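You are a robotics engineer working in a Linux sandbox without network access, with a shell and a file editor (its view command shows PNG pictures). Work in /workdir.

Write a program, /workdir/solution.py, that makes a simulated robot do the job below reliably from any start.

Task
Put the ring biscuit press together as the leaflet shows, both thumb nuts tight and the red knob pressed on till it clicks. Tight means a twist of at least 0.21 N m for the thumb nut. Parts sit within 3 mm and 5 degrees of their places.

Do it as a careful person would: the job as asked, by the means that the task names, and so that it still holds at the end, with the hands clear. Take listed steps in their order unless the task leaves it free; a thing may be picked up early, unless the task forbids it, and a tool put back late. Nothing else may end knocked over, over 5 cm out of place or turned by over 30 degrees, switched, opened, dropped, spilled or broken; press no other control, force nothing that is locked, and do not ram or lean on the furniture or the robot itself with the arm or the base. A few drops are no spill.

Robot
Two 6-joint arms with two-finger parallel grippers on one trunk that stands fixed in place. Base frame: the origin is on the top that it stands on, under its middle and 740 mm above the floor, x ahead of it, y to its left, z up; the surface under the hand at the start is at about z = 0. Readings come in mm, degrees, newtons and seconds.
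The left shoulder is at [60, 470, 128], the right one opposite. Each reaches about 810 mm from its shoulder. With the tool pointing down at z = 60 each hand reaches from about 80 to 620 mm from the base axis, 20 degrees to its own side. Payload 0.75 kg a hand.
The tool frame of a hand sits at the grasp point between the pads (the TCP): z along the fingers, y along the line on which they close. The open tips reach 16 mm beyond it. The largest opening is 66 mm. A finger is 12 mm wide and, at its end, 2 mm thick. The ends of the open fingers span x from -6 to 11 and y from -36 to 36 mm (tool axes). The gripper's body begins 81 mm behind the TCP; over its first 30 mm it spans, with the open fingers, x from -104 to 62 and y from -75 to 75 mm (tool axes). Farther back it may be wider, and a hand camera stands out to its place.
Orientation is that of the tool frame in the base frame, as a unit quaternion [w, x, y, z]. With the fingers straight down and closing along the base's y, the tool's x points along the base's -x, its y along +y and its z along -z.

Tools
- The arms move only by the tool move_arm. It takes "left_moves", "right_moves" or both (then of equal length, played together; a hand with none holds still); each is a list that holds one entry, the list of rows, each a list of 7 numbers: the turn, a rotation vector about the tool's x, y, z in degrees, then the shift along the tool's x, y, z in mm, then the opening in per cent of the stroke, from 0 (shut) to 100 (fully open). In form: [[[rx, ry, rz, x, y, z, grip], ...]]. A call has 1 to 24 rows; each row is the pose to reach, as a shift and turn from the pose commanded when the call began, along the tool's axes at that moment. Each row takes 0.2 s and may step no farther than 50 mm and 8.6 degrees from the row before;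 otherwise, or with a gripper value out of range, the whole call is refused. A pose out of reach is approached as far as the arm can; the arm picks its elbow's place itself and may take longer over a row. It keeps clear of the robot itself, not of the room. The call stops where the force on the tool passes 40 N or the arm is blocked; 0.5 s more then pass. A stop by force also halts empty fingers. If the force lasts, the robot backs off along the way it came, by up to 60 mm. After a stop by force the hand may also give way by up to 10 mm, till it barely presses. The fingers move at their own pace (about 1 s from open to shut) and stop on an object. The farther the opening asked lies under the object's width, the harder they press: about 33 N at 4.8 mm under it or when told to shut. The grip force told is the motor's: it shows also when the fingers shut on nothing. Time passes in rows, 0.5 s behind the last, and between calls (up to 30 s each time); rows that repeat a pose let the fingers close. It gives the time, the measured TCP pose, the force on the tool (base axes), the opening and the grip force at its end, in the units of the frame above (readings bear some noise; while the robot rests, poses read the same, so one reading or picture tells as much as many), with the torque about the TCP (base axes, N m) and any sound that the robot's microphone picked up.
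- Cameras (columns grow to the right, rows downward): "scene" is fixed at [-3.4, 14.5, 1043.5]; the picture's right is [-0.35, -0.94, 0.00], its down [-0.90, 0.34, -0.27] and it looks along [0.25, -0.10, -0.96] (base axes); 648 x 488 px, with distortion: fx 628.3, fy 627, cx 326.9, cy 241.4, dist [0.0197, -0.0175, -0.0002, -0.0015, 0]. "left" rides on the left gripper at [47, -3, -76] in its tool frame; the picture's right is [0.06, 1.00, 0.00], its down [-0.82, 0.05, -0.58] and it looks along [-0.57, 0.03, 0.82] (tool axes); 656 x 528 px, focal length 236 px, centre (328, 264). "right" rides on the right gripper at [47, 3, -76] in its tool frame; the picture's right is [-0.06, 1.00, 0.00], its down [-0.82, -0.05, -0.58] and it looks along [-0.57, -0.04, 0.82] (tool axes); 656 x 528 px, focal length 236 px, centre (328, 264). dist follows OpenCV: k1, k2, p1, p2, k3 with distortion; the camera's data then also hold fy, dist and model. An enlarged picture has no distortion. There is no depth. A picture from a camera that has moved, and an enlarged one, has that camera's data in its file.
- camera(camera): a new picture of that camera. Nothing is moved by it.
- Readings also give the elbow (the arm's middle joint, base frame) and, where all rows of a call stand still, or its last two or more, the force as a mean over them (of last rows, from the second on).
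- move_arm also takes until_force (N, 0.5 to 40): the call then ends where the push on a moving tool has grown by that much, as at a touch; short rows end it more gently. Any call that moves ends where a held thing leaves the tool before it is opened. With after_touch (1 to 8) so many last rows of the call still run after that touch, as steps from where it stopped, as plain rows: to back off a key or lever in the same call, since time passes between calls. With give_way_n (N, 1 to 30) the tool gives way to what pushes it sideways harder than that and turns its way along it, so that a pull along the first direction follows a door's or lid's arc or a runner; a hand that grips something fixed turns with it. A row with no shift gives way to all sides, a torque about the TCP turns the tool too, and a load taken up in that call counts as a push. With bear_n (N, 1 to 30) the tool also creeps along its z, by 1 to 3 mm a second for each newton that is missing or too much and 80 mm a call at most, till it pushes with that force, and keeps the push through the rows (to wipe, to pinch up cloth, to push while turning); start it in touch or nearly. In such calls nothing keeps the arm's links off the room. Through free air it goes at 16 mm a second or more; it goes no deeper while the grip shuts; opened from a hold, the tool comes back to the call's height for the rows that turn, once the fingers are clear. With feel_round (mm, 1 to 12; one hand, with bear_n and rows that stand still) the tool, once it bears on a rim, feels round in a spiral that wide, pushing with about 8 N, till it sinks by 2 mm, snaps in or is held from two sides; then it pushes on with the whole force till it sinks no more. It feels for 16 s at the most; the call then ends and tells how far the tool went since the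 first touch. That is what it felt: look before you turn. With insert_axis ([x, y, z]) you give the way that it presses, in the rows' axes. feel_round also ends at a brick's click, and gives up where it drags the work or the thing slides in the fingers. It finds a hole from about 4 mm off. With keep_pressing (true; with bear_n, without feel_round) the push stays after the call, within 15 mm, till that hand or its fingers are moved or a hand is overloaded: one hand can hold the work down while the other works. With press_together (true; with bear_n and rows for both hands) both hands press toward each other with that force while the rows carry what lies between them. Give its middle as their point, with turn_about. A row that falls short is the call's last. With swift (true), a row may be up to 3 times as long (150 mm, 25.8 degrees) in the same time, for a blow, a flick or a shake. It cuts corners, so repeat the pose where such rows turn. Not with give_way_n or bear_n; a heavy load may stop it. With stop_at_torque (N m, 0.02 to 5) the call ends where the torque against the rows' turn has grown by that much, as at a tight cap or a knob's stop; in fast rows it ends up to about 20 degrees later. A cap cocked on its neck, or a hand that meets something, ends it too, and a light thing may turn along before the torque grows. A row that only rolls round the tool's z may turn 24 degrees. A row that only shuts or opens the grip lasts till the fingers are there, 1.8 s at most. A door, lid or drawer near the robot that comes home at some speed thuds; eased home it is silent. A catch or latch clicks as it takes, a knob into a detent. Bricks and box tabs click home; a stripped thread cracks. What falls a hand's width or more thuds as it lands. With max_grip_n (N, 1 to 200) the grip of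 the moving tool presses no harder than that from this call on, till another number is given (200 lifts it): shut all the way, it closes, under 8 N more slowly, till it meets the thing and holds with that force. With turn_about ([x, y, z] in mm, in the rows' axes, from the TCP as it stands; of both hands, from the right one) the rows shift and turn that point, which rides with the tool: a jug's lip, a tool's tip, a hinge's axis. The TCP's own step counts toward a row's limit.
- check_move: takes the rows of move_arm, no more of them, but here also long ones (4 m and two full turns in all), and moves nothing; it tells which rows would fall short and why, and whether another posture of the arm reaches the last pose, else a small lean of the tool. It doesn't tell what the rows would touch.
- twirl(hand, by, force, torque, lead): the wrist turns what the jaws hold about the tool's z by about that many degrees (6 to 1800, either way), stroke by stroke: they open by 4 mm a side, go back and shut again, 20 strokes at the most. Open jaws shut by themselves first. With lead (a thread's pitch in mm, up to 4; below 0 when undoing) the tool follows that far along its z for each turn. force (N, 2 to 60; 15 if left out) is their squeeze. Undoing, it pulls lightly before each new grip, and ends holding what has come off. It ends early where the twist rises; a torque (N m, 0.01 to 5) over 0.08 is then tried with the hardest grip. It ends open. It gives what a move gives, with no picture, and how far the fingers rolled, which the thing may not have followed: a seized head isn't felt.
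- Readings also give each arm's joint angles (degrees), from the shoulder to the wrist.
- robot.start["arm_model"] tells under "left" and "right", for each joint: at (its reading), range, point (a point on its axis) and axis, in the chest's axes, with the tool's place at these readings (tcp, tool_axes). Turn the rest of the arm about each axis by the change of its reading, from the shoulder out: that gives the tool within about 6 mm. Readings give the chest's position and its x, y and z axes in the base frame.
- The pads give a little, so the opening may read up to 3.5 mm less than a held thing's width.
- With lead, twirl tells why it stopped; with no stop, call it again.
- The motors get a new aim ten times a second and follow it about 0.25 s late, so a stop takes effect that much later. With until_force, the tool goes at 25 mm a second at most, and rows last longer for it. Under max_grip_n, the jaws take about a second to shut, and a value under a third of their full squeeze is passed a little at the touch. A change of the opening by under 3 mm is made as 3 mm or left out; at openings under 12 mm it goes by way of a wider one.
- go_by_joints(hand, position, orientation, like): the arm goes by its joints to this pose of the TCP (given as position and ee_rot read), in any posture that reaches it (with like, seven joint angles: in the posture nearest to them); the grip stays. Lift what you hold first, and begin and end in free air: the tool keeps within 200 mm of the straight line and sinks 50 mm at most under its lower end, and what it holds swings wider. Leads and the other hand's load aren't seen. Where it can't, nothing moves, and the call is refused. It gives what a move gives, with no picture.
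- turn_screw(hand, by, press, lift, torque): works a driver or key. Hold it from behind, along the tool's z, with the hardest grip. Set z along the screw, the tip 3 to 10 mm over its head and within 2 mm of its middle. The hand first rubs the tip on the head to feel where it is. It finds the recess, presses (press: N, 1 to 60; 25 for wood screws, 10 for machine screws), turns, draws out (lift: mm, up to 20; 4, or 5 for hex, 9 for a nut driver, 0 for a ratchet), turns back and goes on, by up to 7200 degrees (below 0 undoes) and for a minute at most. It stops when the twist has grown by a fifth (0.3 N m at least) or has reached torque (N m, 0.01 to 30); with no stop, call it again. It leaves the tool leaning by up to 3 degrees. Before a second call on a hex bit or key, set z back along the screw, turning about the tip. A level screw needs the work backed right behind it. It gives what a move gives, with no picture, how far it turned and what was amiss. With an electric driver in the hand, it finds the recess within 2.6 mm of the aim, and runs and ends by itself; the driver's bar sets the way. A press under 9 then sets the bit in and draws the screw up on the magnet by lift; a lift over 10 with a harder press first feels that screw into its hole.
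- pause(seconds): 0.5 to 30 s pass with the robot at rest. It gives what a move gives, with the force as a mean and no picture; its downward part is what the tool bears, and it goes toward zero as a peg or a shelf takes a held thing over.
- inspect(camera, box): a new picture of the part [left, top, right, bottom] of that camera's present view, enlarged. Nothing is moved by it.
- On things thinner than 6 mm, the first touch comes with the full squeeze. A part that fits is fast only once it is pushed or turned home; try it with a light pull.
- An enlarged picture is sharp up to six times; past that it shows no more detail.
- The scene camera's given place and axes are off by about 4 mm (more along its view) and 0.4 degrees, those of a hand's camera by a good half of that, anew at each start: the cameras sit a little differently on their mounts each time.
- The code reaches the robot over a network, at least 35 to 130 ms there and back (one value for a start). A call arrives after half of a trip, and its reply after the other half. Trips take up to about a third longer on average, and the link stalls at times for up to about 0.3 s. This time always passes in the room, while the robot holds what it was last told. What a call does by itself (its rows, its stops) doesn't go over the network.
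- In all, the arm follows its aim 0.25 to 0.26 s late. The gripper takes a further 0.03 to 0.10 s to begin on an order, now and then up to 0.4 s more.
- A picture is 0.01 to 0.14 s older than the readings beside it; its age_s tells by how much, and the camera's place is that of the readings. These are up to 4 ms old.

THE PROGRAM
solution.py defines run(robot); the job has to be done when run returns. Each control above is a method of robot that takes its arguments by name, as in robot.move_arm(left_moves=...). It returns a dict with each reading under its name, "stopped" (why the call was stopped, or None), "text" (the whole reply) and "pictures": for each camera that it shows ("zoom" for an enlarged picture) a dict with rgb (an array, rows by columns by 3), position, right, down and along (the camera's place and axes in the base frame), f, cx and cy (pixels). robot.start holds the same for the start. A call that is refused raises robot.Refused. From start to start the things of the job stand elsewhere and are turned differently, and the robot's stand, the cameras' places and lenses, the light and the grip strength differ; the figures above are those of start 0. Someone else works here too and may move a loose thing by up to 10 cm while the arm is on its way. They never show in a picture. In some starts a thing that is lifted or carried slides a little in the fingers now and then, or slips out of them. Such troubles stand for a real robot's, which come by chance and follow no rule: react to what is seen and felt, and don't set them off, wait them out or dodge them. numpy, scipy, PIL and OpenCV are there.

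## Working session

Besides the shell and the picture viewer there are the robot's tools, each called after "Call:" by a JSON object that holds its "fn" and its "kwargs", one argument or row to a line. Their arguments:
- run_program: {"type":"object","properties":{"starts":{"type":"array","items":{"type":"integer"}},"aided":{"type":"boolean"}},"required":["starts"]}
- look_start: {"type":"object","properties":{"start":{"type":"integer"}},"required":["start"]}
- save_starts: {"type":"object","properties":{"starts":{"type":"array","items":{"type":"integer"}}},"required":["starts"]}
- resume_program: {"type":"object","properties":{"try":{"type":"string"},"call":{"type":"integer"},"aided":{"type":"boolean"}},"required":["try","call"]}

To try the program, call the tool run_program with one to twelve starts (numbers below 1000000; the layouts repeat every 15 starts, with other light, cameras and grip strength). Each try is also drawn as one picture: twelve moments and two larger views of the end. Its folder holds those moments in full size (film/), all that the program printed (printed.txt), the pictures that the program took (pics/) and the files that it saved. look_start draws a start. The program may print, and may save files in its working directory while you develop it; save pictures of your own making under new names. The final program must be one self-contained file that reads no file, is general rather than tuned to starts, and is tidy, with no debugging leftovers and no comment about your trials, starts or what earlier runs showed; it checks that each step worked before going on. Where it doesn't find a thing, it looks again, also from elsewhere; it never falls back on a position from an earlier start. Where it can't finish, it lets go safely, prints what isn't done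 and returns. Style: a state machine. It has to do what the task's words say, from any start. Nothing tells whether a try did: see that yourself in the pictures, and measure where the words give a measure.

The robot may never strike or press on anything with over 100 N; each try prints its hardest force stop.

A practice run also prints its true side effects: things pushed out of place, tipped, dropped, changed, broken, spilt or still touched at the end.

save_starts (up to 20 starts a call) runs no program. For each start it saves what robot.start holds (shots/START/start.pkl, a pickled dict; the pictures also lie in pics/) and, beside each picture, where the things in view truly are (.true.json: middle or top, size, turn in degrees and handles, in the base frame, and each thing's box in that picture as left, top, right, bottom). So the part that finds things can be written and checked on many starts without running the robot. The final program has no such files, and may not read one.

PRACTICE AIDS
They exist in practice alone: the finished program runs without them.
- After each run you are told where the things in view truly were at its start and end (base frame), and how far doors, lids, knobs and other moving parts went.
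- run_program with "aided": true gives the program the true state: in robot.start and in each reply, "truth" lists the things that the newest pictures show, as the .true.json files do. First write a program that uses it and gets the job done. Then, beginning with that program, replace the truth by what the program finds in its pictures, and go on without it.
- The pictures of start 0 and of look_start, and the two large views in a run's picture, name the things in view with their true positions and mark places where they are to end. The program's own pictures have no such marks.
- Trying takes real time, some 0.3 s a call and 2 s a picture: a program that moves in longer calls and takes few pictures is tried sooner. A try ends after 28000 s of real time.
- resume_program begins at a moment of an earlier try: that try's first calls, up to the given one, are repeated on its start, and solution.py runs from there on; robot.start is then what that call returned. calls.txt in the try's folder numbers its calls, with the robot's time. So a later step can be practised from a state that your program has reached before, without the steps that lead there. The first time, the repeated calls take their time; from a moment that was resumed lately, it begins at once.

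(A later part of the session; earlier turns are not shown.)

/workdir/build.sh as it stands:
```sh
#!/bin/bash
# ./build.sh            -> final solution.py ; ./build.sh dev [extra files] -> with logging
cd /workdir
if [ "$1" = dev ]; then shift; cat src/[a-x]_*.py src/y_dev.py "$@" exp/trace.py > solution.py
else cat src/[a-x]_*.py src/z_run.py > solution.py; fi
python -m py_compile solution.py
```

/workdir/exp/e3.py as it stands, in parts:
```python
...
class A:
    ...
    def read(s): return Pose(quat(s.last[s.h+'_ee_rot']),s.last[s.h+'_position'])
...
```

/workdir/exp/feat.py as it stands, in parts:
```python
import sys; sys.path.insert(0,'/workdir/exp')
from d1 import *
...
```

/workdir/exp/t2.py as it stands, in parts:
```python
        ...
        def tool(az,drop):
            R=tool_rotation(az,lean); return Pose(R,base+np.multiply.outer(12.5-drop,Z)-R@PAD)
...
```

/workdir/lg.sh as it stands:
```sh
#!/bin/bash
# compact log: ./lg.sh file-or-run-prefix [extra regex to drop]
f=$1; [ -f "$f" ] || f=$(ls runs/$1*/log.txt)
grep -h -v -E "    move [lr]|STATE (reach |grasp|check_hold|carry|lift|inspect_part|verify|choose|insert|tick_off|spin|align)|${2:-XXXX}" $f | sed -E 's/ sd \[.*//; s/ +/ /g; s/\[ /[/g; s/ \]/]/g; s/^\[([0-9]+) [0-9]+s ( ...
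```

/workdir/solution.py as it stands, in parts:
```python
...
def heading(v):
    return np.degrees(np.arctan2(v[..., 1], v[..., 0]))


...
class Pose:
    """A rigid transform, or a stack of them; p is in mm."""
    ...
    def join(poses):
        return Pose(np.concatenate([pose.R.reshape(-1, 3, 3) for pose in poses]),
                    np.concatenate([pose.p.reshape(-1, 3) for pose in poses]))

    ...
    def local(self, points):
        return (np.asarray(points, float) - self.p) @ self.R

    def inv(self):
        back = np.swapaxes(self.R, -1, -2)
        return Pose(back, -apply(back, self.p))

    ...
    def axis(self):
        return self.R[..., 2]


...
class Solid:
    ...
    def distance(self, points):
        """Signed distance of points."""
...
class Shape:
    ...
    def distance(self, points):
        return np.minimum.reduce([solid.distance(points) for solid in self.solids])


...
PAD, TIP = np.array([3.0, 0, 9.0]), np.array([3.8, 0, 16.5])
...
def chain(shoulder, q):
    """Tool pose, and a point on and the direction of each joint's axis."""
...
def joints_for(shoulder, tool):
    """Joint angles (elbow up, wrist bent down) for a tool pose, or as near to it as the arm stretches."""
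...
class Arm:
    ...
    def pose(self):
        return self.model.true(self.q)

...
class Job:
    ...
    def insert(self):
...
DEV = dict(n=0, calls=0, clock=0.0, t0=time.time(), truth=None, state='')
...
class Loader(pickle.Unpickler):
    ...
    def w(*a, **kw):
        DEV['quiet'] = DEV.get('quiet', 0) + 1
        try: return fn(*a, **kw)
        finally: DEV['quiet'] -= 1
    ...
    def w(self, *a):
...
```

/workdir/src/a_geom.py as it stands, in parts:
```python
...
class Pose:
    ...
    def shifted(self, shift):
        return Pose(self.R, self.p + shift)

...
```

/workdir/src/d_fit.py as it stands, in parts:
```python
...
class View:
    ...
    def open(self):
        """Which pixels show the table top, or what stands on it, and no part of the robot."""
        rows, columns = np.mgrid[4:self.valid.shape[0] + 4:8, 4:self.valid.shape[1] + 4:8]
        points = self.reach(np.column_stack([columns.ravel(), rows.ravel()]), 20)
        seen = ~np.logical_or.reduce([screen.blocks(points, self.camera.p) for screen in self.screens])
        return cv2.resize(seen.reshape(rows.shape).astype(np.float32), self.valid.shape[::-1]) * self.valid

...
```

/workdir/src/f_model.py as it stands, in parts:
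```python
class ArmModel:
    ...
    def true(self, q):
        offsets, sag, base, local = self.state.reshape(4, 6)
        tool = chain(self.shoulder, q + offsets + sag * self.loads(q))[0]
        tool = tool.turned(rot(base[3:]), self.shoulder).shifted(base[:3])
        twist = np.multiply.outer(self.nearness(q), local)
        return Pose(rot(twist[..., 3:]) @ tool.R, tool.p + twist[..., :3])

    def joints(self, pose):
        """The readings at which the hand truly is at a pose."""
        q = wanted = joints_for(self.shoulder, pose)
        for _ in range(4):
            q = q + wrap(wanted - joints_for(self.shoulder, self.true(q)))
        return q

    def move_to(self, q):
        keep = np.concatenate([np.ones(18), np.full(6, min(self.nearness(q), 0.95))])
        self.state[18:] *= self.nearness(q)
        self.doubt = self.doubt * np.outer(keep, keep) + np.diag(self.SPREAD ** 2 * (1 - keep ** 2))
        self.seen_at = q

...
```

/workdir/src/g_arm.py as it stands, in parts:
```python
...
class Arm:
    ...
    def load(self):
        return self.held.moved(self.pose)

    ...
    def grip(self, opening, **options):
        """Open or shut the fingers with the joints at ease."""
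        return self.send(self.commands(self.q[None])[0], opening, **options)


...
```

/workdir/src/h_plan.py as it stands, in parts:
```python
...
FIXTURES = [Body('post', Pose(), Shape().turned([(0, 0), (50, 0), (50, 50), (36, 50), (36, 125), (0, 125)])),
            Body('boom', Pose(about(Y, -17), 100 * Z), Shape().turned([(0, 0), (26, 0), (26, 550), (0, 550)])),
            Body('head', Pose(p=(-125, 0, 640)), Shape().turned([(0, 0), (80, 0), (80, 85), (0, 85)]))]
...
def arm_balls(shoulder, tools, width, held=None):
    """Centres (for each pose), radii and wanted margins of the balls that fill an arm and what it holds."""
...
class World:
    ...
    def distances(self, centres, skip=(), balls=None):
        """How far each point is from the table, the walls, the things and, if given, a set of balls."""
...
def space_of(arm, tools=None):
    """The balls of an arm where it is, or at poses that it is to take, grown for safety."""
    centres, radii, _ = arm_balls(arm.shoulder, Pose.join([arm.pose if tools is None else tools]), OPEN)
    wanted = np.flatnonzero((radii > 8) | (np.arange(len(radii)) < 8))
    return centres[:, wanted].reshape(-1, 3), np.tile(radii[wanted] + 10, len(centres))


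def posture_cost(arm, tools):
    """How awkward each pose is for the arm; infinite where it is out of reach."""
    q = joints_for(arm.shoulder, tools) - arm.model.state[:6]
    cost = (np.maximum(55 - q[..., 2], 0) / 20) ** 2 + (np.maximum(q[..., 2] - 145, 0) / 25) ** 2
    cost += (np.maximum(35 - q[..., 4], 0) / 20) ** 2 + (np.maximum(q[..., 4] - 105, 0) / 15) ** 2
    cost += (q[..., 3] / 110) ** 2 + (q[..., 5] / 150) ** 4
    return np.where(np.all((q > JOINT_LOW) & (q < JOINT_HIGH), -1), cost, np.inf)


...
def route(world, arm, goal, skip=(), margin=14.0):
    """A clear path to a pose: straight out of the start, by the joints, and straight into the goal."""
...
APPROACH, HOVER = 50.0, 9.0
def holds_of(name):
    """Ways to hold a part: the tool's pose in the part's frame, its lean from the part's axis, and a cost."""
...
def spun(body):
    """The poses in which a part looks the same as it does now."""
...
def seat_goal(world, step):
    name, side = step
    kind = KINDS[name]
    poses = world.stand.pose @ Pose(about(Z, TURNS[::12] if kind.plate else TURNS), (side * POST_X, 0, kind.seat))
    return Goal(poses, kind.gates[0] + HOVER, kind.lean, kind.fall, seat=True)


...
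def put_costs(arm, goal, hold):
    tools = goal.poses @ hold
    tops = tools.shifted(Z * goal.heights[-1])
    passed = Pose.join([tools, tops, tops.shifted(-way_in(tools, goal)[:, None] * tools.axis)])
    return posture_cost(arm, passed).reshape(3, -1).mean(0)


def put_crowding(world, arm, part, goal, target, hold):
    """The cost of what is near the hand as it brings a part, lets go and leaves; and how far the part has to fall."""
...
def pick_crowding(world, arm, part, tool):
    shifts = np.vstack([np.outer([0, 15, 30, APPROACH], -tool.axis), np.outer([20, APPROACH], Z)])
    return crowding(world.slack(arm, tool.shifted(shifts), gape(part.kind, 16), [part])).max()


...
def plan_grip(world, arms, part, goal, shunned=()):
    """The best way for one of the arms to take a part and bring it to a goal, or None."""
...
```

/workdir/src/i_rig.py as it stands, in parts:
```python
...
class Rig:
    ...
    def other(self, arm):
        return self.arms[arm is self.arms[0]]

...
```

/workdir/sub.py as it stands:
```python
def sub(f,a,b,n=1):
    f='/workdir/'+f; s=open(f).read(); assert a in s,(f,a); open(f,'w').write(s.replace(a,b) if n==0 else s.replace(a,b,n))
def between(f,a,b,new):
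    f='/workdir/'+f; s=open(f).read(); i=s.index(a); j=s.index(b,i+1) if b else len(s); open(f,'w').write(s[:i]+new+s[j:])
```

```bash
cd /workdir && awk '$1>=399 && $1<=408' runs/020_start8/moves.txt | cut -c1-1100 | sed -E 's/left_[a-z_ ]+: [^|]*\|//g'; python - <<'E'
import pickle,numpy as np
np.set_printoptions(precision=0,suppress=True,linewidth=170)
f=open('/workdir/runs/020_start8/ctl.pkl','rb'); L=[]
while True:
    try: L.append(pickle.load(f))
    except EOFError: break
for d in L:
    if 741<=d['t0']<751 and d['side']=='right': print(d['t0'],d['q0'],d['s0'],'->',d['q']); print(d['rows'][::2])
E
```

```text
399 reach_nut {} [10] clock: 741.1 |         right_position: [240.9, 45.9, 293.4] | right_ee_rot: [0.49, -0.129, 0.862, 0.038] | right_force: [-0.4, -0.8, 1.2] | right_ft_torque: [0.02, 0.01, -0.01] | right_grip_width: 18.7 | right_grasp_force: 0.0 | right_joint angles: [88.3, 24.4, 0.0, 61.8, -57.3, 79.5, 74.9] | right_elbow: [65.0, -292.2, 376.9] | left joints allow a turn about the tool's z of: [90.0, -250.0] | chest position: [0.0, 0.1, 128.2] | chest axes: [[1.0, 0.0, 0.0], [0.0, 1.0, 0.0], [0.0, 0.0, 1.0]]
400 reach_nut {} [24] clock: 747.2 |         right_position: [390.6, -74.4, 246.5] | right_ee_rot: [-0.05, 0.864, -0.496, -0.073] | right_force: [-7.1, -9.1, -6.1] | right_ft_torque: [0.03, -0.13, -0.02] | right_grip_width: 37.6 | right_grasp_force: 0.1 | right_joint angles: [46.4, 34.9, 0.0, 35.0, 9.8, 106.3, -70.8] | right_elbow: [212.0, -310.0, 340.0] | right joints allow a turn about the tool's z of: [240.0, -100.0] | chest position: [0.0, 0.1, 128.2] | chest axes: [[1.0, 0.0, 0.0], [0.0, 1.0, 0.0], [0.0, 0.0, 1.0]]
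401 reach_nut {} [16] clock: 750.5 |         right_position: [195.1, -342.6, 21.8] | right_ee_rot: [-0.054, 0.843, -0.534, 0.048] | right_force: [3.6, 4.1, -1.3] | right_ft_torque: [-0.09, 0.09, 0.02] | right_grip_width: 37.6 | right_grasp_force: 0.0 | right_joint angles: [47.9, -21.4, 0.0, 155.7, -6.9, 39.0, -62.3] | right_elbow: [24.0, -510.0, 428.8] | right hand out of reach, approached as far as the arm can: row 12 (row 12: the arm would meet the robot's body; short by 47.0 mm and 2.0 degrees) | right joints allow a turn about the tool's z of: [150.0, 0.0] | chest position: [0.0, 0.1, 128.2] | chest axes: [[1.0, 0.0, 0.0], [0.0, 1.0, 0.0], [0.0, 0.0, 1.0]]
403 reach_nut {} [24] clock: 756.4 |         right_position: [372.9, -92.4, 187.1] | right_ee_rot: [-0.053, 0.864, -0.499, -0.037] | right_force: [-6.4, -7.1, -3.5] | right_ft_torque: [0.03, -0.12, -0.04] | right_grip_width: 37.6 | right_grasp_force: 0.1 | right_joint angles: [48.2, 23.1, 0.0, 66.0, 5.3, 85.9, -72.0] | right_elbow: [174.9, -341.0, 381.1] | right joints allow a turn about the tool's z of: [240.0, -100.0] | chest position: [0.0, 0.1, 128.2] | chest axes: [[1.0, 0.0, 0.0], [0.0, 1.0, 0.0], [0.0, 0.0, 1.0]]
404 reach_nut {} [16] clock: 758.1 |         right_position: [406.2, -44.3, 212.6] | right_ee_rot: [-0.046, 0.865, -0.496, -0.057] | right_force: [-3.9, -4.4, -1.5] | right_ft_torque: [-0.07, -0.01, -0.04] | right_grip_width: 37.6 | right_grasp_force: 0.1 | right_joint angles: [48.2, 47.8, 0.0, 17.7, 8.0, 110.6, -69.2] | right_elbow: [235.1, -274.9, 285.8] | right hand out of reach, approached as far as the arm can: row 6 (row 6: the arm is stretched; short by 6.0 mm and 0.0 degrees) | right joints allow a turn about the tool's z of: [240.0, -100.0] | chest position: [0.0, 0.1, 128.2] | chest axes: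 [[1.0, 0.0, 0.0], [0.0, 1.0, 0.0], [0.0, 0.0, 1.0]]
405 spin {} [3] clock: 759.4 |         right_position: [404.6, -38.9, 210.2] | right_ee_rot: [-0.051, 0.862, -0.5, -0.064] | right_force: [5.9, 6.1, 2.1] | right_ft_torque: [-0.16, 0.06, 0.01] | right_grip_width: 37.6 | right_grasp_force: 0.1 | right_joint angles: [48.4, 47.8, 0.0, 18.3, 8.8, 109.4, -68.3] | right_elbow: [234.0, -274.0, 286.0] | right joints allow a turn about the tool's z of: [240.0, -100.0] | chest position: [0.0, 0.1, 128.2] | chest axes: [[1.0, 0.0, 0.0], [0.0, 1.0, 0.0], [0.0, 0.0, 1.0]]
406 spin {} [2] clock: 760.5 |         right_position: [403.7, -37.5, 209.7] | right_ee_rot: [-0.055, 0.863, -0.497, -0.071] | right_force: [6.1, 6.8, 3.1] | right_ft_torque: [-0.14, 0.02, -0.01] | right_grip_width: 37.6 | right_grasp_force: 0.0 | right_joint angles: [48.2, 46.7, 0.0, 20.6, 9.7, 107.9, -68.6] | right_elbow: [233.0, -276.9, 290.2] | right joints allow a turn about the tool's z of: [240.0, -100.0] | chest position: [0.0, 0.1, 128.2] | chest axes: [[1.0, 0.0, 0.0], [0.0, 1.0, 0.0], [0.0, 0.0, 1.0]]
407 spin {'swift': True} [7] clock: 762.9 |         right_position: [400.1, -36.8, 216.9] | right_ee_rot: [0.166, 0.111, 0.979, -0.031] | right_force: [-8.5, -9.8, 0.5] | right_ft_torque: [0.25, 0.02, 0.06] | right_grip_width: 26.5 | right_grasp_force: 29.5 | right_joint angles: [58.6, 42.3, 0.0, 29.1, -19.3, 102.9, 66.2] | right_elbow: [187.9, -259.7, 310.0] | right joints allow a turn about the tool's z of: [100.0, -240.0] | chest position: [0.0, 0.1, 128.2] | chest axes: [[1.0, 0.0, 0.0], [0.0, 1.0, 0.0], [0.0, 0.0, 1.0]]
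408 spin {'swift': True} [7] clock: 765.3 |         right_position: [402.8, -38.0, 209.7] | right_ee_rot: [-0.05, 0.863, -0.497, -0.074] | right_force: [-5.9, -5.1, -2.7] | right_ft_torque: [0.06, -0.09, -0.03] | right_grip_width: 38.3 | right_grasp_force: 0.1 | right_joint angles: [48.1, 48.3, 0.0, 17.6, 10.0, 110.0, -68.3] | right_elbow: [235.9, -273.9, 283.0] | right joints allow a turn about the tool's z of: [240.0, -100.0] | chest position: [0.0, 0.1, 128.2] | chest axes: [[1.0, 0.0, 0.0], [0.0, 1.0, 0.0], [0.0, 0.0, 1.0]]
741.1 [ 88.  24.  62. -57.  80.  75.] [ 88.  23.  62. -57.  79.  75.] -> [ 48. -21. 156.  -7.  39. -62.]
[[ 87.  24.  61. -55.  80.  71.]
 [ 83.  24.  60. -49.  82.  57.]
 [ 79.  24.  59. -43.  84.  43.]
 [ 75.  25.  58. -37.  86.  29.]
 [ 71.  25.  57. -30.  88.  15.]
 [ 67.  25.  56. -24.  90.   1.]
 [ 62.  25.  55. -17.  92. -13.]
 [ 58.  25.  54. -11.  94. -27.]
 [ 54.  25.  53.  -5.  96. -41.]
 [ 50.  25.  52.   1.  98. -54.]
 [ 46.  25.  51.   7. 100. -67.]
 [ 45.  30.  43.  11. 103. -73.]
 [ 47.  41.  24.  11. 111. -69.]
 [ 48. -27. 174. -16.  26. -53.]
 [ 48. -27. 175. -16.  24. -52.]]
750.5 [ 48. -21. 156.  -7.  39. -62.] [ 48. -27. 175. -16.  24. -52.] -> [ 48.  48.  18.   8. 110. -69.]
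[[ 48. -22. 155.  -7.  38. -62.]
 [ 48. -20. 150.  -5.  41. -63.]
 [ 48. -17. 146.  -4.  43. -65.]
 [ 48. -14. 141.  -3.  46. -66.]
 [ 48. -12. 136.  -2.  48. -67.]
 [ 48.  -9. 130.  -1.  51. -69.]
 [ 48.  -6. 125.   0.  54. -69.]
 [ 48.  -4. 119.   1.  57. -70.]
 [ 48.  -1. 114.   2.  60. -71.]
 [ 48.   2. 108.   3.  63. -71.]
 [ 48.   6. 101.   4.  66. -72.]
 [ 48.   9.  95.   4.  70. -72.]
 [ 48.  13.  88.   5.  74. -72.]
 [ 48.  16.  80.   6.  78. -72.]
 [ 48.  21.  71.   7.  82. -72.]
 [ 48.  26.  62.   7.  87. -71.]
 [ 48.  32.  49.   8.  93. -70.]
 [ 48.  41.  32.   9. 102. -69.]
 [ 48.  46.  22.  10. 107. -67.]]
```

```bash
cd /workdir && awk '$1>=469 && $1<=481 || $1>=497 && $1<=514' runs/020_start8/moves.txt | sed -E 's/left_[a-z_ ]+: [^|]*\|//g; s/right_(ee_rot|force|ft_torque|grip_width|grasp_force|elbow): [^|]*\|//g; s/chest.*//; s/ +/ /g' | cut -c1-420; grep -c "out of reach" runs/020*/moves.txt; grep -h "out of reach" runs/020_start{7,12,14}/moves.txt | sed -E 's/clock.*(left|right) hand out/\1 out/' | cut -c1-220
```

```text
469 reach_nut {} [24] clock: 865.6 | right_position: [416.3, -93.0, 249.1] | right_joint angles: [44.7, 44.7, 0.0, 15.6, 5.8, 118.3, -78.8] | right hand out of reach, approached as far as the arm can: row 16 (row 16: the arm is stretched; short by 8.0 mm and 1.0 degrees) | right joints allow a turn about the tool's z of: [250.0, -90.0] | 
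470 reach_nut {} [6] clock: 867.8 | right_position: [336.3, -182.4, 164.4] | right_joint angles: [44.7, 8.5, 0.0, 91.6, 3.0, 79.8, -80.8] | right joints allow a turn about the tool's z of: [250.0, -90.0] | 
472 reach_nut {} [22] clock: 870.3 | right_position: [413.6, -90.5, 245.4] | right_joint angles: [45.0, 45.2, 0.0, 15.5, 5.9, 118.6, -78.4] | right hand out of reach, approached as far as the arm can: row 3 (row 3: the arm is stretched; short by 6.0 mm and 0.0 degrees) | right joints allow a turn about the tool's z of: [250.0, -90.0] | 
473 spin {} [7] clock: 871.1 | right_position: [411.0, -93.8, 251.1] | right_joint angles: [45.0, 45.4, 0.0, 13.8, 6.0, 120.4, -78.5] | right hand out of reach, approached as far as the arm can: row 1 (row 1: the arm is stretched; short by 21.0 mm and 1.0 degrees) | right joints allow a turn about the tool's z of: [250.0, -90.0] | 
474 spin {} [9] clock: 872.0 | right_position: [405.4, -101.5, 277.1] | right_joint angles: [44.8, 43.0, 0.0, 12.8, 6.0, 121.6, -78.5] | right hand out of reach, approached as far as the arm can: row 1 (row 1: the arm is stretched; short by 19.0 mm and 1.0 degrees) | right joints allow a turn about the tool's z of: [250.0, -90.0] | 
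475 spin {'swift': True} [8] clock: 874.8 | right_position: [405.6, -102.0, 278.5] | right_joint angles: [53.0, 35.9, 0.0, 27.6, -17.2, 112.8, 74.4] | right joints allow a turn about the tool's z of: [100.0, -250.0] | 
476 recover {} [2] clock: 875.8 | right_position: [395.9, -120.9, 323.4] | right_joint angles: [52.9, 37.4, 0.0, 14.8, -19.9, 121.9, 69.9] | right hand out of reach, approached as far as the arm can: row 2 (row 2: the arm is stretched; short by 31.0 mm and 1.0 degrees) | right joints allow a turn about the tool's z of: [100.0, -240.0] | 
477 survey {} [24] clock: 877.1 | right_position: [390.2, -128.5, 337.2] | right_joint angles: [52.9, 36.1, 0.0, 13.9, -20.2, 123.3, 68.5] | right hand out of reach, approached as far as the arm can: row 1 (row 1: joint 5 at its end (1 is at the shoulder); short by 10.0 mm and 0.0 degrees) | right joints allow a turn about the tool's z of: [100.0, -240.0] | 
478 survey {} [4] clock: 878.5 | right_position: [383.5, -111.4, 320.5] | right_joint angles: [56.2, 33.3, 0.0, 24.1, -22.9, 117.3, 63.3] | right joints allow a turn about the tool's z of: [110.0, -230.0] | 
479 survey {} [17] clock: 883.0 | right_position: [383.1, -111.7, 322.0] | right_joint angles: [56.2, 33.2, 0.0, 24.0, -22.9, 117.4, 63.2] | left joints allow a turn about the tool's z of: [90.0, -260.0] | 
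480 survey {} [24] clock: 884.5 | right_position: [386.4, -120.4, 338.6] | right_joint angles: [55.4, 35.8, 0.0, 15.3, -24.2, 121.7, 62.5] | right hand out of reach, approached as far as the arm can: row 1 (row 1: the arm is stretched; short by 17.0 mm and 5.0 degrees) | right joints allow a turn about the tool's z of: [110.0, -230.0] | 
481 survey {} [9] clock: 886.9 | right_position: [313.9, -69.2, 260.2] | right_joint angles: [69.6, 17.6, 0.0, 65.2, -29.4, 90.8, 56.6] | right joints allow a turn about the tool's z of: [110.0, -230.0] | 
497 reach_nut {} [24] clock: 903.4 | right_position: [389.3, -47.4, 280.9] | right_joint angles: [63.8, 44.6, 0.0, 15.9, -35.7, 111.5, 52.3] | right hand out of reach, approached as far as the arm can: row 2 (row 2: the arm is stretched; short by 3.0 mm and 1.0 degrees) | right joints allow a turn about the tool's z of: [120.0, -220.0] | 
498 reach_nut {} [22] clock: 907.2 | right_position: [385.6, 39.2, 137.2] | right_joint angles: [68.4, 59.5, 0.0, 16.7, -35.5, 97.5, 43.0] | right hand out of reach, approached as far as the arm can: row 15 (row 15: the arm is stretched; short by 47.0 mm and 1.0 degrees) | right joints allow a turn about the tool's z of: [130.0, -210.0] | 
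500 reach_nut {} [24] clock: 909.7 | right_position: [416.1, -14.6, 159.1] | right_joint angles: [64.3, 58.2, 0.0, 16.3, -40.0, 105.2, 54.3] | right hand out of reach, approached as far as the arm can: row 4 (row 4: the arm is stretched; short by 39.0 mm and 8.0 degrees) | right joints allow a turn about the tool's z of: [120.0, -230.0] | 
501 reach_nut {} [10] clock: 912.3 | right_position: [388.5, -50.7, 200.2] | right_joint angles: [61.0, 23.5, 0.0, 67.6, -25.9, 73.9, 24.2] | right joints allow a turn about the tool's z of: [150.0, -200.0] | 
502 spin {} [24] clock: 914.7 | right_position: [389.9, -26.6, 214.6] | right_joint angles: [66.7, 54.2, 0.0, 13.7, -43.3, 111.9, 72.0] | right hand out of reach, approached as far as the arm can: row 9 (row 9: the arm is stretched; short by 7.0 mm and 9.0 degrees) | right joints allow a turn about the tool's z of: [100.0, -250.0] | 
503 spin {} [5] clock: 916.4 | right_position: [382.6, -33.0, 196.8] | right_joint angles: [67.0, 38.5, 0.0, 46.6, -39.5, 94.9, 69.4] | right joints allow a turn about the tool's z of: [100.0, -240.0] | 
504 spin {} [24] clock: 917.7 | right_position: [385.3, -32.3, 221.2] | right_joint angles: [66.9, 53.4, 0.0, 14.4, -44.2, 113.4, 75.6] | right hand out of reach, approached as far as the arm can: row 3 (row 3: the arm is stretched; short by 2.0 mm and 5.0 degrees) | right joints allow a turn about the tool's z of: [100.0, -250.0] | 
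505 spin {} [17] clock: 921.7 | right_position: [385.9, -66.6, 202.1] | right_joint angles: [56.6, 17.6, 0.0, 74.9, -15.7, 67.4, -0.2] | right joints allow a turn about the tool's z of: [170.0, -170.0] | 
506 spin {'swift': True} [8] clock: 924.5 | right_position: [381.5, -78.3, 212.5] | right_joint angles: [57.7, 29.3, 0.0, 52.6, -18.3, 95.6, 153.6] | right joints allow a turn about the tool's z of: [20.0, -330.0] | 
507 recover {} [9] clock: 925.7 | right_position: [376.3, -66.3, 213.0] | right_joint angles: [59.3, 31.9, 0.0, 48.4, -19.4, 98.0, 175.0] | right hand out of reach, approached as far as the arm can: row 3 (row 3: joint 6 at its end (1 is at the shoulder); short by 3.0 mm and 3.0 degrees) | right joints allow a turn about the tool's z of: [0.0, -350.0] | 
508 survey {} [17] clock: 930.2 | right_position: [376.5, -65.3, 213.7] | right_joint angles: [59.3, 32.0, 0.0, 48.1, -19.4, 98.1, 175.0] | left joints allow a turn about the tool's z of: [90.0, -260.0] | 
509 survey {} [24] clock: 931.8 | right_position: [376.4, -65.3, 213.6] | right_joint angles: [59.4, 32.1, 0.0, 48.0, -19.4, 98.2, 175.3] | right hand out of reach, approached as far as the arm can: row 1 (row 1: joint 6 at its end (1 is at the shoulder); short by 5.0 mm and 6.0 degrees) | right joints allow a turn about the tool's z of: [0.0, -350.0] | 
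510 survey {} [19] clock: 936.2 | right_position: [297.0, -17.0, 78.6] | right_joint angles: [72.4, 37.6, 0.0, 66.4, -26.8, 82.7, 123.7] | right joints allow a turn about the tool's z of: [50.0, -290.0] | 
511 survey {} [24] clock: 939.2 | right_position: [360.6, -53.3, 37.9] | right_joint angles: [61.0, 45.3, 0.0, 58.6, -17.8, 87.2, 155.2] | right joints allow a turn about the tool's z of: [20.0, -330.0] | 
512 survey {} [24] clock: 945.5 | right_position: [318.4, -328.3, 191.7] | right_joint angles: [23.3, -7.1, 0.0, 105.8, 8.0, 88.7, 11.8] | right joints allow a turn about the tool's z of: [160.0, -180.0] | 
513 survey {} [15] clock: 949.0 | right_position: [277.6, -421.0, 263.7] | right_joint angles: [-5.4, -26.5, 0.0, 111.2, 20.4, 96.7, -85.2] | right joints allow a turn about the tool's z of: [260.0, -90.0] | 
514 survey {} [3] clock: 950.7 | right_position: [280.1, -421.0, 261.4] | right_joint angles: [-4.5, -25.1, 0.0, 110.4, 19.5, 97.4, -84.4] | right joints allow a turn about the tool's z of: [260.0, -90.0] | 
runs/020_start12/moves.txt:0
runs/020_start14/moves.txt:0
runs/020_start7/moves.txt:0
runs/020_start8/moves.txt:27
```

```bash
cd /workdir && for s in 7 12 14; do echo == $s; ./lg.sh 020_start$s "in hand|truth|turned|weigh|find|world|gate.*True|placed|fit .*score 0.[6-9]|seat cost [0-3]"; done | cut -c1-170; grep -h "turned.*\[0" runs/020*/log.txt | cut -c1-150
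```

```text
== 7
0 1 STATE rise ('dish', 0)
2 6 STATE survey ('dish', 0)
22 378 STATE search ('dish', 0)
45 504 plan yoke [205 343 12] tilt 1 left seat cost 4.7 pad [-0 0 10.73] lean 8 pick q [-44 -11 145 3 52 13] put q [-59 28 76 -4 70 -149] at [311.36 23.44 75]
69 609 gate 107 offset [0 0 0] height 107.0 False
112 821 fit f029_check_hold_die ['right'] score 0.59 n 478 shift [-1 -0.12 0.6] turn [0.42 -0.15 -0.06]
152 1012 gate 15 offset [0 0 0] height 14.2 False
240 1389 gate 97 offset [0 0 0] height 96.5 False
267 1508 fit f069_align_stand ['left'] score 0.00 n 0 shift [0 0 0] turn [0 0 0] sd None
292 1618 fit f074_inspect_part_nut ['left'] score 0.57 n 256 shift [-0.7 0.2 1.53] turn [0.32 4.85 -0.05]
298 1640 fit f075_check_hold_nut ['left'] score 0.48 n 212 shift [-0.72 0.45 -0.24] turn [-0.63 0.62 0]
298 1641 fit f075_check_hold_nut ['left'] score 0.48 n 211 shift [-0.24 -0.03 -0.94] turn [0.35 -0.12 -0]
311 1684 STATE reach_nut ('nut', -1)
316 1704 turning left lean 0 first -300.0 arc 240.0
337 1839 STATE tighten ('nut', -1)
349 1892 STATE check_nut ('nut', -1)
356 1920 fit f084_inspect_part_nut ['left'] score 0.58 n 303 shift [-1.08 -0.23 1.81] turn [-0.21 4.28 0.05]
362 1933 fit f085_check_hold_nut ['left'] score 0.52 n 218 shift [-0.07 -0.06 -0.69] turn [0.95 -0.98 -0.01]
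362 1933 fit f085_check_hold_nut ['left'] score 0.53 n 218 shift [-0.03 -0.08 -0.73] turn [0.92 -1 -0]
375 1989 STATE reach_nut ('nut', 1)
380 2009 turning right lean 0 first -180.0 arc 240.0
399 2124 STATE tighten ('nut', 1)
411 2194 STATE tighten ('nut', 1)
417 2217 STATE check_nut ('nut', 1)
441 2291 STATE press_knob ('knob', 0)
451 2329 SOUND heard snap
452 2332 STATE finish ('knob', 0)
453 2338 END cpu 275
== 12
0 1 STATE rise ('dish', 0)
2 6 STATE survey ('dish', 0)
22 388 STATE search ('dish', 0)
28 452 fit f006_inspect_part_dish ['right'] score 0.38 n 578 shift [-6.14 0.36 1.87] turn [-0.26 1.42 0.02]
45 515 plan yoke [143 279 10] tilt 7 left seat cost 4.6 pad [-0 0 10.73] lean 8 pick q [-72 -8 143 8 50 -9] put q [-64 27 77 -3 69 -154] at [272.34 7.27 75]
61 583 fit f015_align_yoke ['left', 'right'] score 0.59 n 601 shift [0.89 -0.02 2.21] turn [-0.82 1.01 -0.39]
86 711 STOPPED stopped in row 6 (right hand): the held thing left the tool; the commanded pose is now the measured one
86 711 SOUND heard thud
86 711 TROUBLE carry the right arm: stopped in row 6 (right hand): the held thing left the tool; the commanded pose is now the measured one
86 711 STATE recover ('cup', 0)
87 714 STATE survey ('cup', 0)
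106 791 STATE search ('cup', 0)
116 868 fit f027_check_hold_cup ['right'] score 0.57 n 767 shift [0.16 -0.17 1.11] turn [-0.44 2.24 -0.02]
223 1348 gate 115 offset [0 0 0] height 111.9 False
236 1407 gate 97 offset [0 0 0] height 95.0 False
247 1467 gate 97 offset [0 0 0] height 94.7 False
259 1528 fit f064_verify_stand ['left'] score 0.59 n 503 shift [0.14 0.15 0.05] turn [0.1 -0.01 0.18]
260 1548 TROUBLE reach no clear way for the left arm
260 1548 STATE recover ('sleeve', 1)
260 1548 STATE survey ('sleeve', 1)
280 1619 STATE search ('sleeve', 1)
309 1712 fit f075_verify_stand ['right'] score 0.55 n 1100 shift [0.16 -0.24 0.26] turn [-0 -0.12 -0]
350 1828 fit f085_check_hold_nut ['left'] score 0.56 n 215 shift [-0.02 0.58 -0.61] turn [0.14 0.34 0.01]
361 1862 STATE reach_nut ('nut', -1)
366 1885 turning right lean 0 first -172.5 arc 240.0
385 1991 STATE tighten ('nut', -1)
397 2033 STATE tighten ('nut', -1)
407 2064 STATE check_nut ('nut', -1)
413 2084 fit f094_inspect_part_nut ['left'] score 0.58 n 348 shift [0.87 -1.77 0.35] turn [0.36 -1.27 -0.42]
414 2089 fit f095_inspect_part_nut ['left'] score 0.27 n 319 shift [-0.21 -0.32 0.39] turn [-3.44 -3.67 0.89]
434 2142 STATE reach_nut ('nut', 1)
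439 2171 turning left lean 0 first -300.0 arc 240.0
457 2294 STATE tighten ('nut', 1)
466 2333 STATE check_nut ('nut', 1)
490 2404 STATE press_knob ('knob', 0)
498 2428 SOUND heard snap
499 2431 STATE finish ('knob', 0)
502 2446 END cpu 335
== 14
0 1 STATE rise ('dish', 0)
2 7 STATE survey ('dish', 0)
22 394 STATE search ('dish', 0)
28 454 fit f006_inspect_part_dish ['right'] score 0.36 n 613 shift [-6.38 2.17 2.27] turn [-0.35 1.54 -0.02]
48 531 plan bridge [301 272 14] tilt 0 left ASIDE tilt 0 cost 3.1 pad [8 0 11.25] lean 23 pick q [-51 15 114 17 68 35] put q [-75 49 57 -21 64 -113] at [135 -130 0]
61 608 STATE put_down ('yoke', 0)
66 628 TROUBLE choose no way to take it
66 628 STATE recover ('yoke', 0)
66 629 STATE survey ('yoke', 0)
85 700 STATE search ('yoke', 0)
179 1187 fit f045_align_stand ['right'] score 0.59 n 328 shift [-1.04 -0.32 0.21] turn [-0.1 -0.03 0.01]
247 1447 fit f064_verify_stand ['left'] score 0.55 n 502 shift [0.29 0.15 -0.02] turn [0.05 -0.28 0.31]
274 1560 fit f072_verify_stand ['right'] score 0.55 n 1155 shift [0.01 -0.13 -0.36] turn [-0.01 -0.13 -0.08]
287 1622 fit f076_align_stand ['right'] score 0.00 n 0 shift [0 0 0] turn [0 0 0] sd None
287 1622 fit f076_align_stand ['right'] score 0.00 n 0 shift [0 0 0] turn [0 0 0] sd None
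297 1673 gate 30 offset [0 0 0] height 26.5 False
300 1680 fit f079_align_stand ['left'] score 0.59 n 858 shift [0.19 -0.08 -0.15] turn [-0.05 -0.1 -0.15]
317 1739 fit f083_inspect_part_nut ['left'] score 0.59 n 281 shift [-0.05 1.72 1.82] turn [0.41 1.09 -0]
323 1755 fit f084_check_hold_nut ['left'] score 0.56 n 226 shift [-0.09 0.12 -0.61] turn [0.62 0 -0.01]
334 1791 STATE reach_nut ('nut', -1)
338 1807 turning right lean 0 first -180.0 arc 240.0
356 1936 STATE tighten ('nut', -1)
367 1976 STATE check_nut ('nut', -1)
373 1995 fit f093_inspect_part_nut ['left'] score 0.52 n 322 shift [0.14 2.4 1.28] turn [-1.72 -0.97 0]
379 2010 fit f094_check_hold_nut ['left'] score 0.55 n 226 shift [0.28 -0.2 -0.76] turn [0.12 -0.87 -0.01]
392 2046 STATE reach_nut ('nut', 1)
397 2066 turning left lean 0 first -300.0 arc 240.0
415 2183 STATE tighten ('nut', 1)
425 2228 STATE check_nut ('nut', 1)
432 2252 fit f103_inspect_part_knob ['right'] score 0.38 n 541 shift [0.04 -0.82 0.46] turn [0.61 3.34 0.07]
438 2266 fit f104_check_hold_knob ['right'] score 0.47 n 450 shift [-0.85 0.16 -0.09] turn [0.16 0.68 0.24]
438 2266 fit f104_check_hold_knob ['right'] score 0.47 n 451 shift [-0.84 0.16 -0.18] turn [0.18 0.73 0.26]
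450 2310 fit f107_verify_stand ['right'] score 0.58 n 436 shift [0.92 0.01 0.27] turn [0.03 -0.6 -0.06]
450 2312 STATE press_knob ('knob', 0)
459 2344 SOUND heard snap
460 2347 STATE finish ('knob', 0)
463 2361 END cpu 324
[397 724s 2033]   turned 2296.0 twist -0.02 [0.05 0.02 0.03 0.02 0.05 0.05 0.01 0.06 0.03 0.02]
[397 724s 2033]   turned 2296.0 twist -0.02 [0.05 0.02 0.03 0.02 0.05 0.05 0.01 0.06 0.03 0.02]
[407 738s 2064]   turned 2296.0 twist -0.02 [0.05 0.02 0.03 0.02 0.05 0.05 0.01 0.06 0.03 0.02 0.1  0.28 0.36 0.28 0.15 0.2  0.39]
[466 873s 2333]   turned 2076.0 twist 0.02 [0.03 0.03 0.03 0.1  0.29 0.36]
[367 706s 1976]   turned 2076.0 twist 0.02 [0.03 0.02 0.06 0.13 0.13 0.2  0.3  0.41]
[425 837s 2228]   turned 2076.0 twist 0.01 [0.03 0.05 0.09 0.07 0.12 0.4  0.49]
[349 641s 1892]   turned 2076.0 twist -0.01 [0.05 0.03 0.03 0.04 0.1  0.19 0.24 0.37 0.45]
[411 789s 2194]   turned 2296.0 twist -0.00 [0.05 0.07 0.02 0.05 0.08 0.04 0.04 0.07 0.05 0.1 ]
[411 789s 2194]   turned 2296.0 twist -0.00 [0.05 0.07 0.02 0.05 0.08 0.04 0.04 0.07 0.05 0.1 ]
[417 798s 2217]   turned 2296.0 twist -0.03 [0.05 0.07 0.02 0.05 0.08 0.04 0.04 0.07 0.05 0.1  0.05 0.42 0.43]
[374 695s 1947]   turned 2076.0 twist -0.01 [0.05 0.04 0.06 0.09 0.22 0.3  0.41]
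```

```bash
cd /workdir && export OMP_NUM_THREADS=1 OPENBLAS_NUM_THREADS=1; python - <<'E'
from sub import *
between('src/f_model.py','    def joints(self, pose):','    def move_to','''    def joints(self, pose, rounds=3):
        """The readings at which the hand truly is at a pose, or as near to it as the arm stretches."""
        q = joints_for(self.shoulder, pose)
        for _ in range(rounds):
            q = joints_for(self.shoulder, pose @ self.true(q).inv() @ chain(self.shoulder, q)[0])
        return q

''')
sub('src/h_plan.py',"    q = joints_for(arm.shoulder, tools) - arm.model.state[:6]\n","    q = arm.model.joints(tools, rounds=1)\n")
E
cat > exp/ck.py <<'E'
import sys,os,types,time,glob,pickle
os.makedirs('/tmp/ck',exist_ok=True); os.chdir('/tmp/ck')
mod=types.ModuleType('sol'); sys.modules['sol']=mod; G=mod.__dict__
exec(compile(open('/workdir/solution.py').read(),'/workdir/solution.py','exec'),G)
globals().update({k:v for k,v in G.items() if not k.startswith('__')})
DEV['robot']=None
def load(run,name): return Loader(open(sorted(glob.glob('/workdir/runs/%s/ck_%s*.pkl'%(run,name)))[0],'rb')).load()
def worst(world,arm,tool,width,skip=(),held=None,balls=None):
    c,r,m=arm_balls(arm.shoulder,Pose.join([tool]),width,held); s=((world.distances(c,skip,balls)-r)/m)[0]; i=np.argmin(s)
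    b=min([b for b in world.bodies+FIXTURES if not any(b is o for o in skip)],key=lambda b:b.distance(c[0,i]))
    return 'slack %.2f room %.1f ball %s r%.0f at %s near %s %.1f'%(s[i],s[i]*m[i],tool.local(c[0,i]).round(),r[i],c[0,i].round(),b.kind,b.distance(c[0,i])-r[i])
E
./build.sh dev; ls runs/020_start14/ck_0[0-8]* runs/020_start8/ck_1[0-3]* runs/020_start12/ck_2[56]*; cat > /tmp/a.py <<'E'
import sys; sys.path.insert(0,'/workdir/exp')
from ck import *
j=load('020_start14','048_choose'); w=j.world
part=[b for b in w.loose if b.kind=='yoke'][0]; goal=seat_goal(w,('yoke',0)); print(part.middle,heading(part.pose.R[:,0]),w.stand.pose.p)
t=time.process_time(); g=plan_grip(w,j.rig.arms,part,goal); print(g,time.process_time()-t)
arm=j.rig.arms[0]; print(arm.model.state.reshape(4,6)); poses=spun(part)
for hold,lean,cost in holds_of('yoke'):
    if abs(hold(PAD)[0])>1: continue
    picks=poses@hold; picks=picks[picks.axis[:,2]<-0.2]
    print('lean',lean,'pick',posture_cost(arm,picks),[round(float(pick_crowding(w,arm,part,picks[i])),1) for i in range(len(picks))],'put',put_costs(arm,goal,hold),[np.round(put_crowding(w,arm,part,goal,goal.poses[i],hold),1) for i in range(2)],arm.model.joints(goal.poses@hold).round().tolist())
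    if abs(lean)<20:
      for i in range(len(picks)): print('       ',worst(w,arm,picks[i],66,[part]))
E
python /tmp/a.py
```

```text
runs/020_start12/ck_259_choose.pkl
runs/020_start12/ck_260_recover.pkl
runs/020_start12/ck_260_survey.pkl
runs/020_start14/ck_002_survey.pkl
runs/020_start14/ck_022_choose.pkl
runs/020_start14/ck_034_carry.pkl
runs/020_start14/ck_035_align.pkl
runs/020_start14/ck_048_choose.pkl
runs/020_start14/ck_059_carry.pkl
runs/020_start14/ck_066_choose.pkl
runs/020_start14/ck_066_recover.pkl
runs/020_start14/ck_066_survey.pkl
runs/020_start14/ck_085_choose.pkl
runs/020_start8/ck_106_align.pkl
runs/020_start8/ck_115_choose.pkl
runs/020_start8/ck_127_carry.pkl
runs/020_start8/ck_133_choose.pkl
[222.05 316.47   9.52] -87.00752425963906 [304.4   19.35   0.  ]
None 0.8633903630000002
[[ 0.23 -0.31 -0.   -1.47 -1.94  2.84]
 [ 0.    0.05 -0.01 -0.14  0.05  0.  ]
 [-7.3   1.25  0.11  0.07 -0.19  0.03]
 [-0.15 -0.11 -0.3  -0.01 -0.08  0.12]]
lean -45.0 pick [0.03 0.67] [inf, inf] put [0.55  inf] [array([ 7.6, 69.5]), array([ 7.6, 69.5])] [[-50.0, 17.0, 107.0, -56.0, 34.0, -99.0], [-68.0, 70.0, 11.0, 26.0, 141.0, 33.0]]
lean -37.5 pick [0.03 0.54] [inf, inf] put [0.64  inf] [array([ 6.9, 69.5]), array([ 6.9, 69.5])] [[-52.0, 18.0, 102.0, -38.0, 38.0, -118.0], [-67.0, 68.0, 11.0, 21.0, 136.0, 30.0]]
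lean -30.0 pick [0.02 0.4 ] [inf, inf] put [0.76  inf] [array([ 6.1, 59.6]), array([ 6.1, 59.6])] [[-54.0, 20.0, 96.0, -24.0, 45.0, -131.0], [-66.0, 66.0, 11.0, 17.0, 131.0, 28.0]]
lean -22.5 pick [0.01 0.31] [inf, inf] put [0.88  inf] [array([ 5.3, 49.6]), array([ 5.3, 49.6])] [[-56.0, 22.0, 89.0, -15.0, 53.0, -140.0], [-65.0, 65.0, 11.0, 13.0, 126.0, 27.0]]
lean -15.0 pick [0.01 0.32] [inf, inf] put [0.98  inf] [array([ 4.5, 44.7]), array([ 4.5, 44.7])] [[-58.0, 25.0, 82.0, -8.0, 63.0, -147.0], [-64.0, 50.0, 38.0, 8.0, 107.0, 25.0]]
        slack -4.61 room -4.6 ball [-1. 35. 15.] r1 at [257. 316.   7.] near board -4.6
        slack -4.67 room -4.7 ball [ -1. -35.  15.] r1 at [256. 320.   7.] near board -4.7
lean -7.5 pick [0.01 0.44] [inf, inf] put [1.12  inf] [array([ 3.4, 29.8]), array([ 3.4, 29.8])] [[-59.0, 30.0, 74.0, -3.0, 72.0, -151.0], [-63.0, 42.0, 52.0, 5.0, 95.0, 25.0]]
        slack -4.59 room -4.6 ball [-1. 35. 15.] r1 at [257. 315.   7.] near board -4.6
        slack -4.68 room -4.7 ball [ -1. -35.  15.] r1 at [256. 321.   7.] near board -4.7
lean 0.0 pick [0.01 0.62] [inf, inf] put [2.05  inf] [array([ 4.7, 44.7]), array([ 4.7, 44.7])] [[-61.0, 35.0, 65.0, 1.0, 83.0, -153.0], [-61.0, 36.0, 63.0, 1.0, 84.0, 26.0]]
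        slack -4.72 room -4.7 ball [ 8. 35. 15.] r1 at [256. 323.   7.] near board -4.7
        slack -4.70 room -4.7 ball [ -1. -35.  15.] r1 at [256. 322.   7.] near board -4.7
lean 7.5 pick [0.03 0.81] [inf, inf] put [ inf 0.15] [array([ 5.5, 54.6]), array([ 5.5, 54.6])] [[-62.0, 41.0, 54.0, 5.0, 94.0, -155.0], [-60.0, 31.0, 72.0, -3.0, 73.0, 29.0]]
        slack -4.70 room -4.7 ball [ 8. 35. 15.] r1 at [256. 322.   7.] near board -4.7
        slack -4.57 room -4.6 ball [  8. -35.  15.] r1 at [257. 314.   7.] near board -4.6
lean 15.0 pick [0.11 0.97] [inf, inf] put [ inf 0.01] [array([ 6.3, 59.6]), array([ 6.3, 59.6])] [[-64.0, 48.0, 41.0, 8.0, 106.0, -155.0], [-58.0, 26.0, 80.0, -8.0, 63.0, 33.0]]
        slack -4.69 room -4.7 ball [ 8. 35. 15.] r1 at [256. 321.   7.] near board -4.7
        slack -4.59 room -4.6 ball [  8. -35.  15.] r1 at [257. 315.   7.] near board -4.6
lean 22.5 pick [0.29 1.11] [inf, inf] put [ inf 0.02] [array([ 6.8, 64.5]), array([ 6.8, 64.5])] [[-65.0, 62.0, 16.0, 12.0, 124.0, -153.0], [-56.0, 23.0, 87.0, -14.0, 54.0, 39.0]]
lean 30.0 pick [0.58 1.22] [inf, inf] put [ inf 0.04] [array([ 6.5, 59.6]), array([ 6.5, 59.6])] [[-66.0, 66.0, 11.0, 17.0, 132.0, -151.0], [-54.0, 20.0, 94.0, -24.0, 46.0, 48.0]]
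lean 37.5 pick [0.96 1.32] [inf, inf] put [ inf 0.09] [array([ 6.5, 64.5]), array([ 6.5, 64.5])] [[-67.0, 68.0, 11.0, 21.0, 137.0, -149.0], [-53.0, 18.0, 100.0, -37.0, 39.0, 61.0]]
lean 45.0 pick [1.37 1.39] [inf, inf] put [ inf 0.19] [array([ 7.2, 69.5]), array([ 7.2, 69.5])] [[-67.0, 69.0, 11.0, 26.0, 141.0, -147.0], [-51.0, 17.0, 106.0, -55.0, 35.0, 79.0]]
```

```bash
cd /workdir && export OMP_NUM_THREADS=1 OPENBLAS_NUM_THREADS=1; cat > /tmp/a.py <<'E'
import sys; sys.path.insert(0,'/workdir/exp')
from ck import *
j=load('020_start8','127_carry'); w=j.world; arm=j.arm; goal=j.grip.goal; hold=arm.held.pose.inv()
c=put_costs(arm,goal,hold); print(arm.held.pose.local(PAD),arm.held.pose.axis)
for i in range(24):
    if np.isfinite(c[i]): print(i,'%.1f'%c[i],put_crowding(w,arm,arm.load,goal,goal.poses[i],hold),worst(w,arm,goal.poses[i]@hold,64))
j=load('020_start12','260_recover'); w=j.world; arm=j.arm; g=j.grip; print(arm.side,arm.pose.p,arm.q,'other',j.rig.other(arm).pose.p, arm.opening, arm.width)
before=g.pick.shifted(-APPROACH*g.pick.axis); print(before.p,joints_for(arm.shoulder,before))
print(worst(w,arm,arm.pose,34,balls=space_of(j.rig.other(arm)))); print(worst(w,arm,before,34,balls=space_of(j.rig.other(arm))))
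print(worst(w,arm,arm.pose,34))
t=time.process_time()
try: route(w,arm,before)
except Trouble as e: print(e,time.process_time()-t)
E
python /tmp/a.py; grep -A8 "^\[259 " runs/020_start12/log.txt | tail -8 | cut -c1-200
```

```text
[ 0.99  1.04 22.66] [-0.7   0.01 -0.71]
0 0.9 (np.float64(0.0), np.float64(0.0)) slack 4.66 room 37.3 ball [ 10. -65. -93.] r14 at [ 104. -299.   90.] near foot 37.3
1 1.0 (np.float64(1.3080967214604868), np.float64(0.0)) slack 2.55 room 20.4 ball [  29.  -70. -102.] r5 at [ 106. -327.   83.] near foot 20.4
2 1.2 (np.float64(inf), np.float64(0.0)) slack 2.01 room 16.0 ball [  29.  -70. -102.] r5 at [ 132. -343.   83.] near foot 16.0
3 1.8 (np.float64(inf), np.float64(0.0)) slack 2.67 room 32.1 ball [-100.  -88. -468.] r52 at [  58. -484.  434.] near foot 291.5
5 2.2 (np.float64(inf), np.float64(0.0)) slack 2.39 room 28.6 ball [ -87.   66. -479.] r52 at [  45. -487.  433.] near foot 291.0
6 1.2 (np.float64(inf), np.float64(0.0)) slack 2.23 room 17.9 ball [  29.   70. -102.] r5 at [ 109. -331.   84.] near foot 17.9
7 0.9 (np.float64(0.5230499493603937), np.float64(0.0)) slack 2.00 room 16.0 ball [  29.   70. -102.] r5 at [ 136. -346.   84.] near foot 16.0
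8 0.8 (np.float64(0.0), np.float64(0.0)) slack 3.52 room 28.2 ball [  29.   70. -102.] r5 at [ 167. -353.   84.] near foot 28.2
9 0.8 (np.float64(0.0), np.float64(0.0)) slack 3.86 room 30.9 ball [ 52.   0. -85.] r13 at [ 250. -306.   55.] near die 30.9
10 0.9 (np.float64(0.0), np.float64(0.0)) slack 3.29 room 26.4 ball [ 52.   0. -85.] r13 at [ 266. -286.   55.] near die 26.4
11 0.9 (np.float64(0.0), np.float64(0.0)) slack 4.53 room 36.2 ball [ 52.   0. -85.] r13 at [ 276. -262.   55.] near board 36.2
12 1.1 (np.float64(0.0), np.float64(0.0)) slack 4.53 room 36.2 ball [ 52.   0. -85.] r13 at [ 280. -236.   55.] near board 36.2
13 1.2 (np.float64(0.0), np.float64(0.0)) slack 4.53 room 36.2 ball [ 52.   0. -85.] r13 at [ 277. -210.   55.] near board 36.2
14 1.4 (np.float64(0.0), np.float64(0.0)) slack 4.53 room 36.2 ball [ 52.   0. -85.] r13 at [ 267. -186.   55.] near board 36.2
18 1.5 (np.float64(0.0), np.float64(0.0)) slack 5.24 room 41.9 ball [ 52.   0. -85.] r13 at [ 181. -135.   55.] near board 70.7
19 1.3 (np.float64(0.0), np.float64(0.0)) slack 5.24 room 41.9 ball [ 52.   0. -85.] r13 at [ 155. -138.   55.] near board 92.7
20 1.1 (np.float64(0.0), np.float64(0.0)) slack 5.24 room 41.9 ball [ 52.   0. -85.] r13 at [ 131. -148.   55.] near board 114.6
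21 1.0 (np.float64(0.0), np.float64(0.0)) slack 5.24 room 41.9 ball [ 52.   0. -85.] r13 at [ 110. -164.   55.] near board 133.9
22 1.0 (np.float64(0.0), np.float64(0.0)) slack 5.24 room 41.9 ball [ 52.   0. -85.] r13 at [  94. -184.   55.] near post 143.9
23 0.9 (np.float64(0.0), np.float64(0.0)) slack 5.24 room 41.9 ball [ 52.   0. -85.] r13 at [  84. -208.   55.] near foot 124.8
left [239.16 -48.96 195.85] [-87.85  26.51  72.51  51.04  70.09 -82.69] other [150.23 -51.58 397.75] 34 26.6
[321.74 354.59 130.98] [-18.01 -23.94 135.86 -11.43  46.79  27.12]
slack 0.65 room 5.2 ball [   0.   -0. -200.] r45 at [ 95. -12. 330.] near boom 87.7
slack 2.10 room 25.2 ball [ 195. -100. -405.] r52 at [ -4. 491. 426.] near foot 284.4
slack 5.75 room 38.0 ball [-17.  35. -54.] r13 at [220.  -8. 244.] near plunger 38.0
no clear way for the left arm 5.4105128350000005
[260 481s 1542]    move r 19 to [153.45 -51.28 391.21] err [-1.29  1.54 -2.57] [-0.45 -0.06 -0.2 ] F [-0.5  7.8  5.3] w 18.6
[260 481s 1548] TROUBLE reach no clear way for the left arm
[260 481s 1548] STATE recover ('sleeve', 1)
[260 481s 1548] STATE survey ('sleeve', 1)
[261 492s 1564]    move r 20 to [ 290.04 -419.74  290.52] err [-1.94 -0.31  2.22] [ 0.43 -1.07  0.15] F [ 3.6 -0.2  3.8] w 65.9
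[263 500s 1576]    move l 29 to [290.04 419.74 290.52] err [-1.69  1.62  4.98] [-1.75 -1.7  -0.12] F [ 3.8 -0.8  1.8] w 33.6
[280 500s 1611]   fit f066_survey_stand ['scene'] score 0.62 n 561 shift [0.4  0.42 0.19] turn [-0.19  0.11  0.05] sd [1.45 1.91 1.65 0.12 0.15 0.2 ]
[280 500s 1612]   fit f067_survey_stand ['left'] score 0.66 n 227 shift [ 0.87  0.14 -0.19] turn [0.02 0.04 0.08] sd [0.26 1.46 0.9  0.33 0.17 0.25]
```

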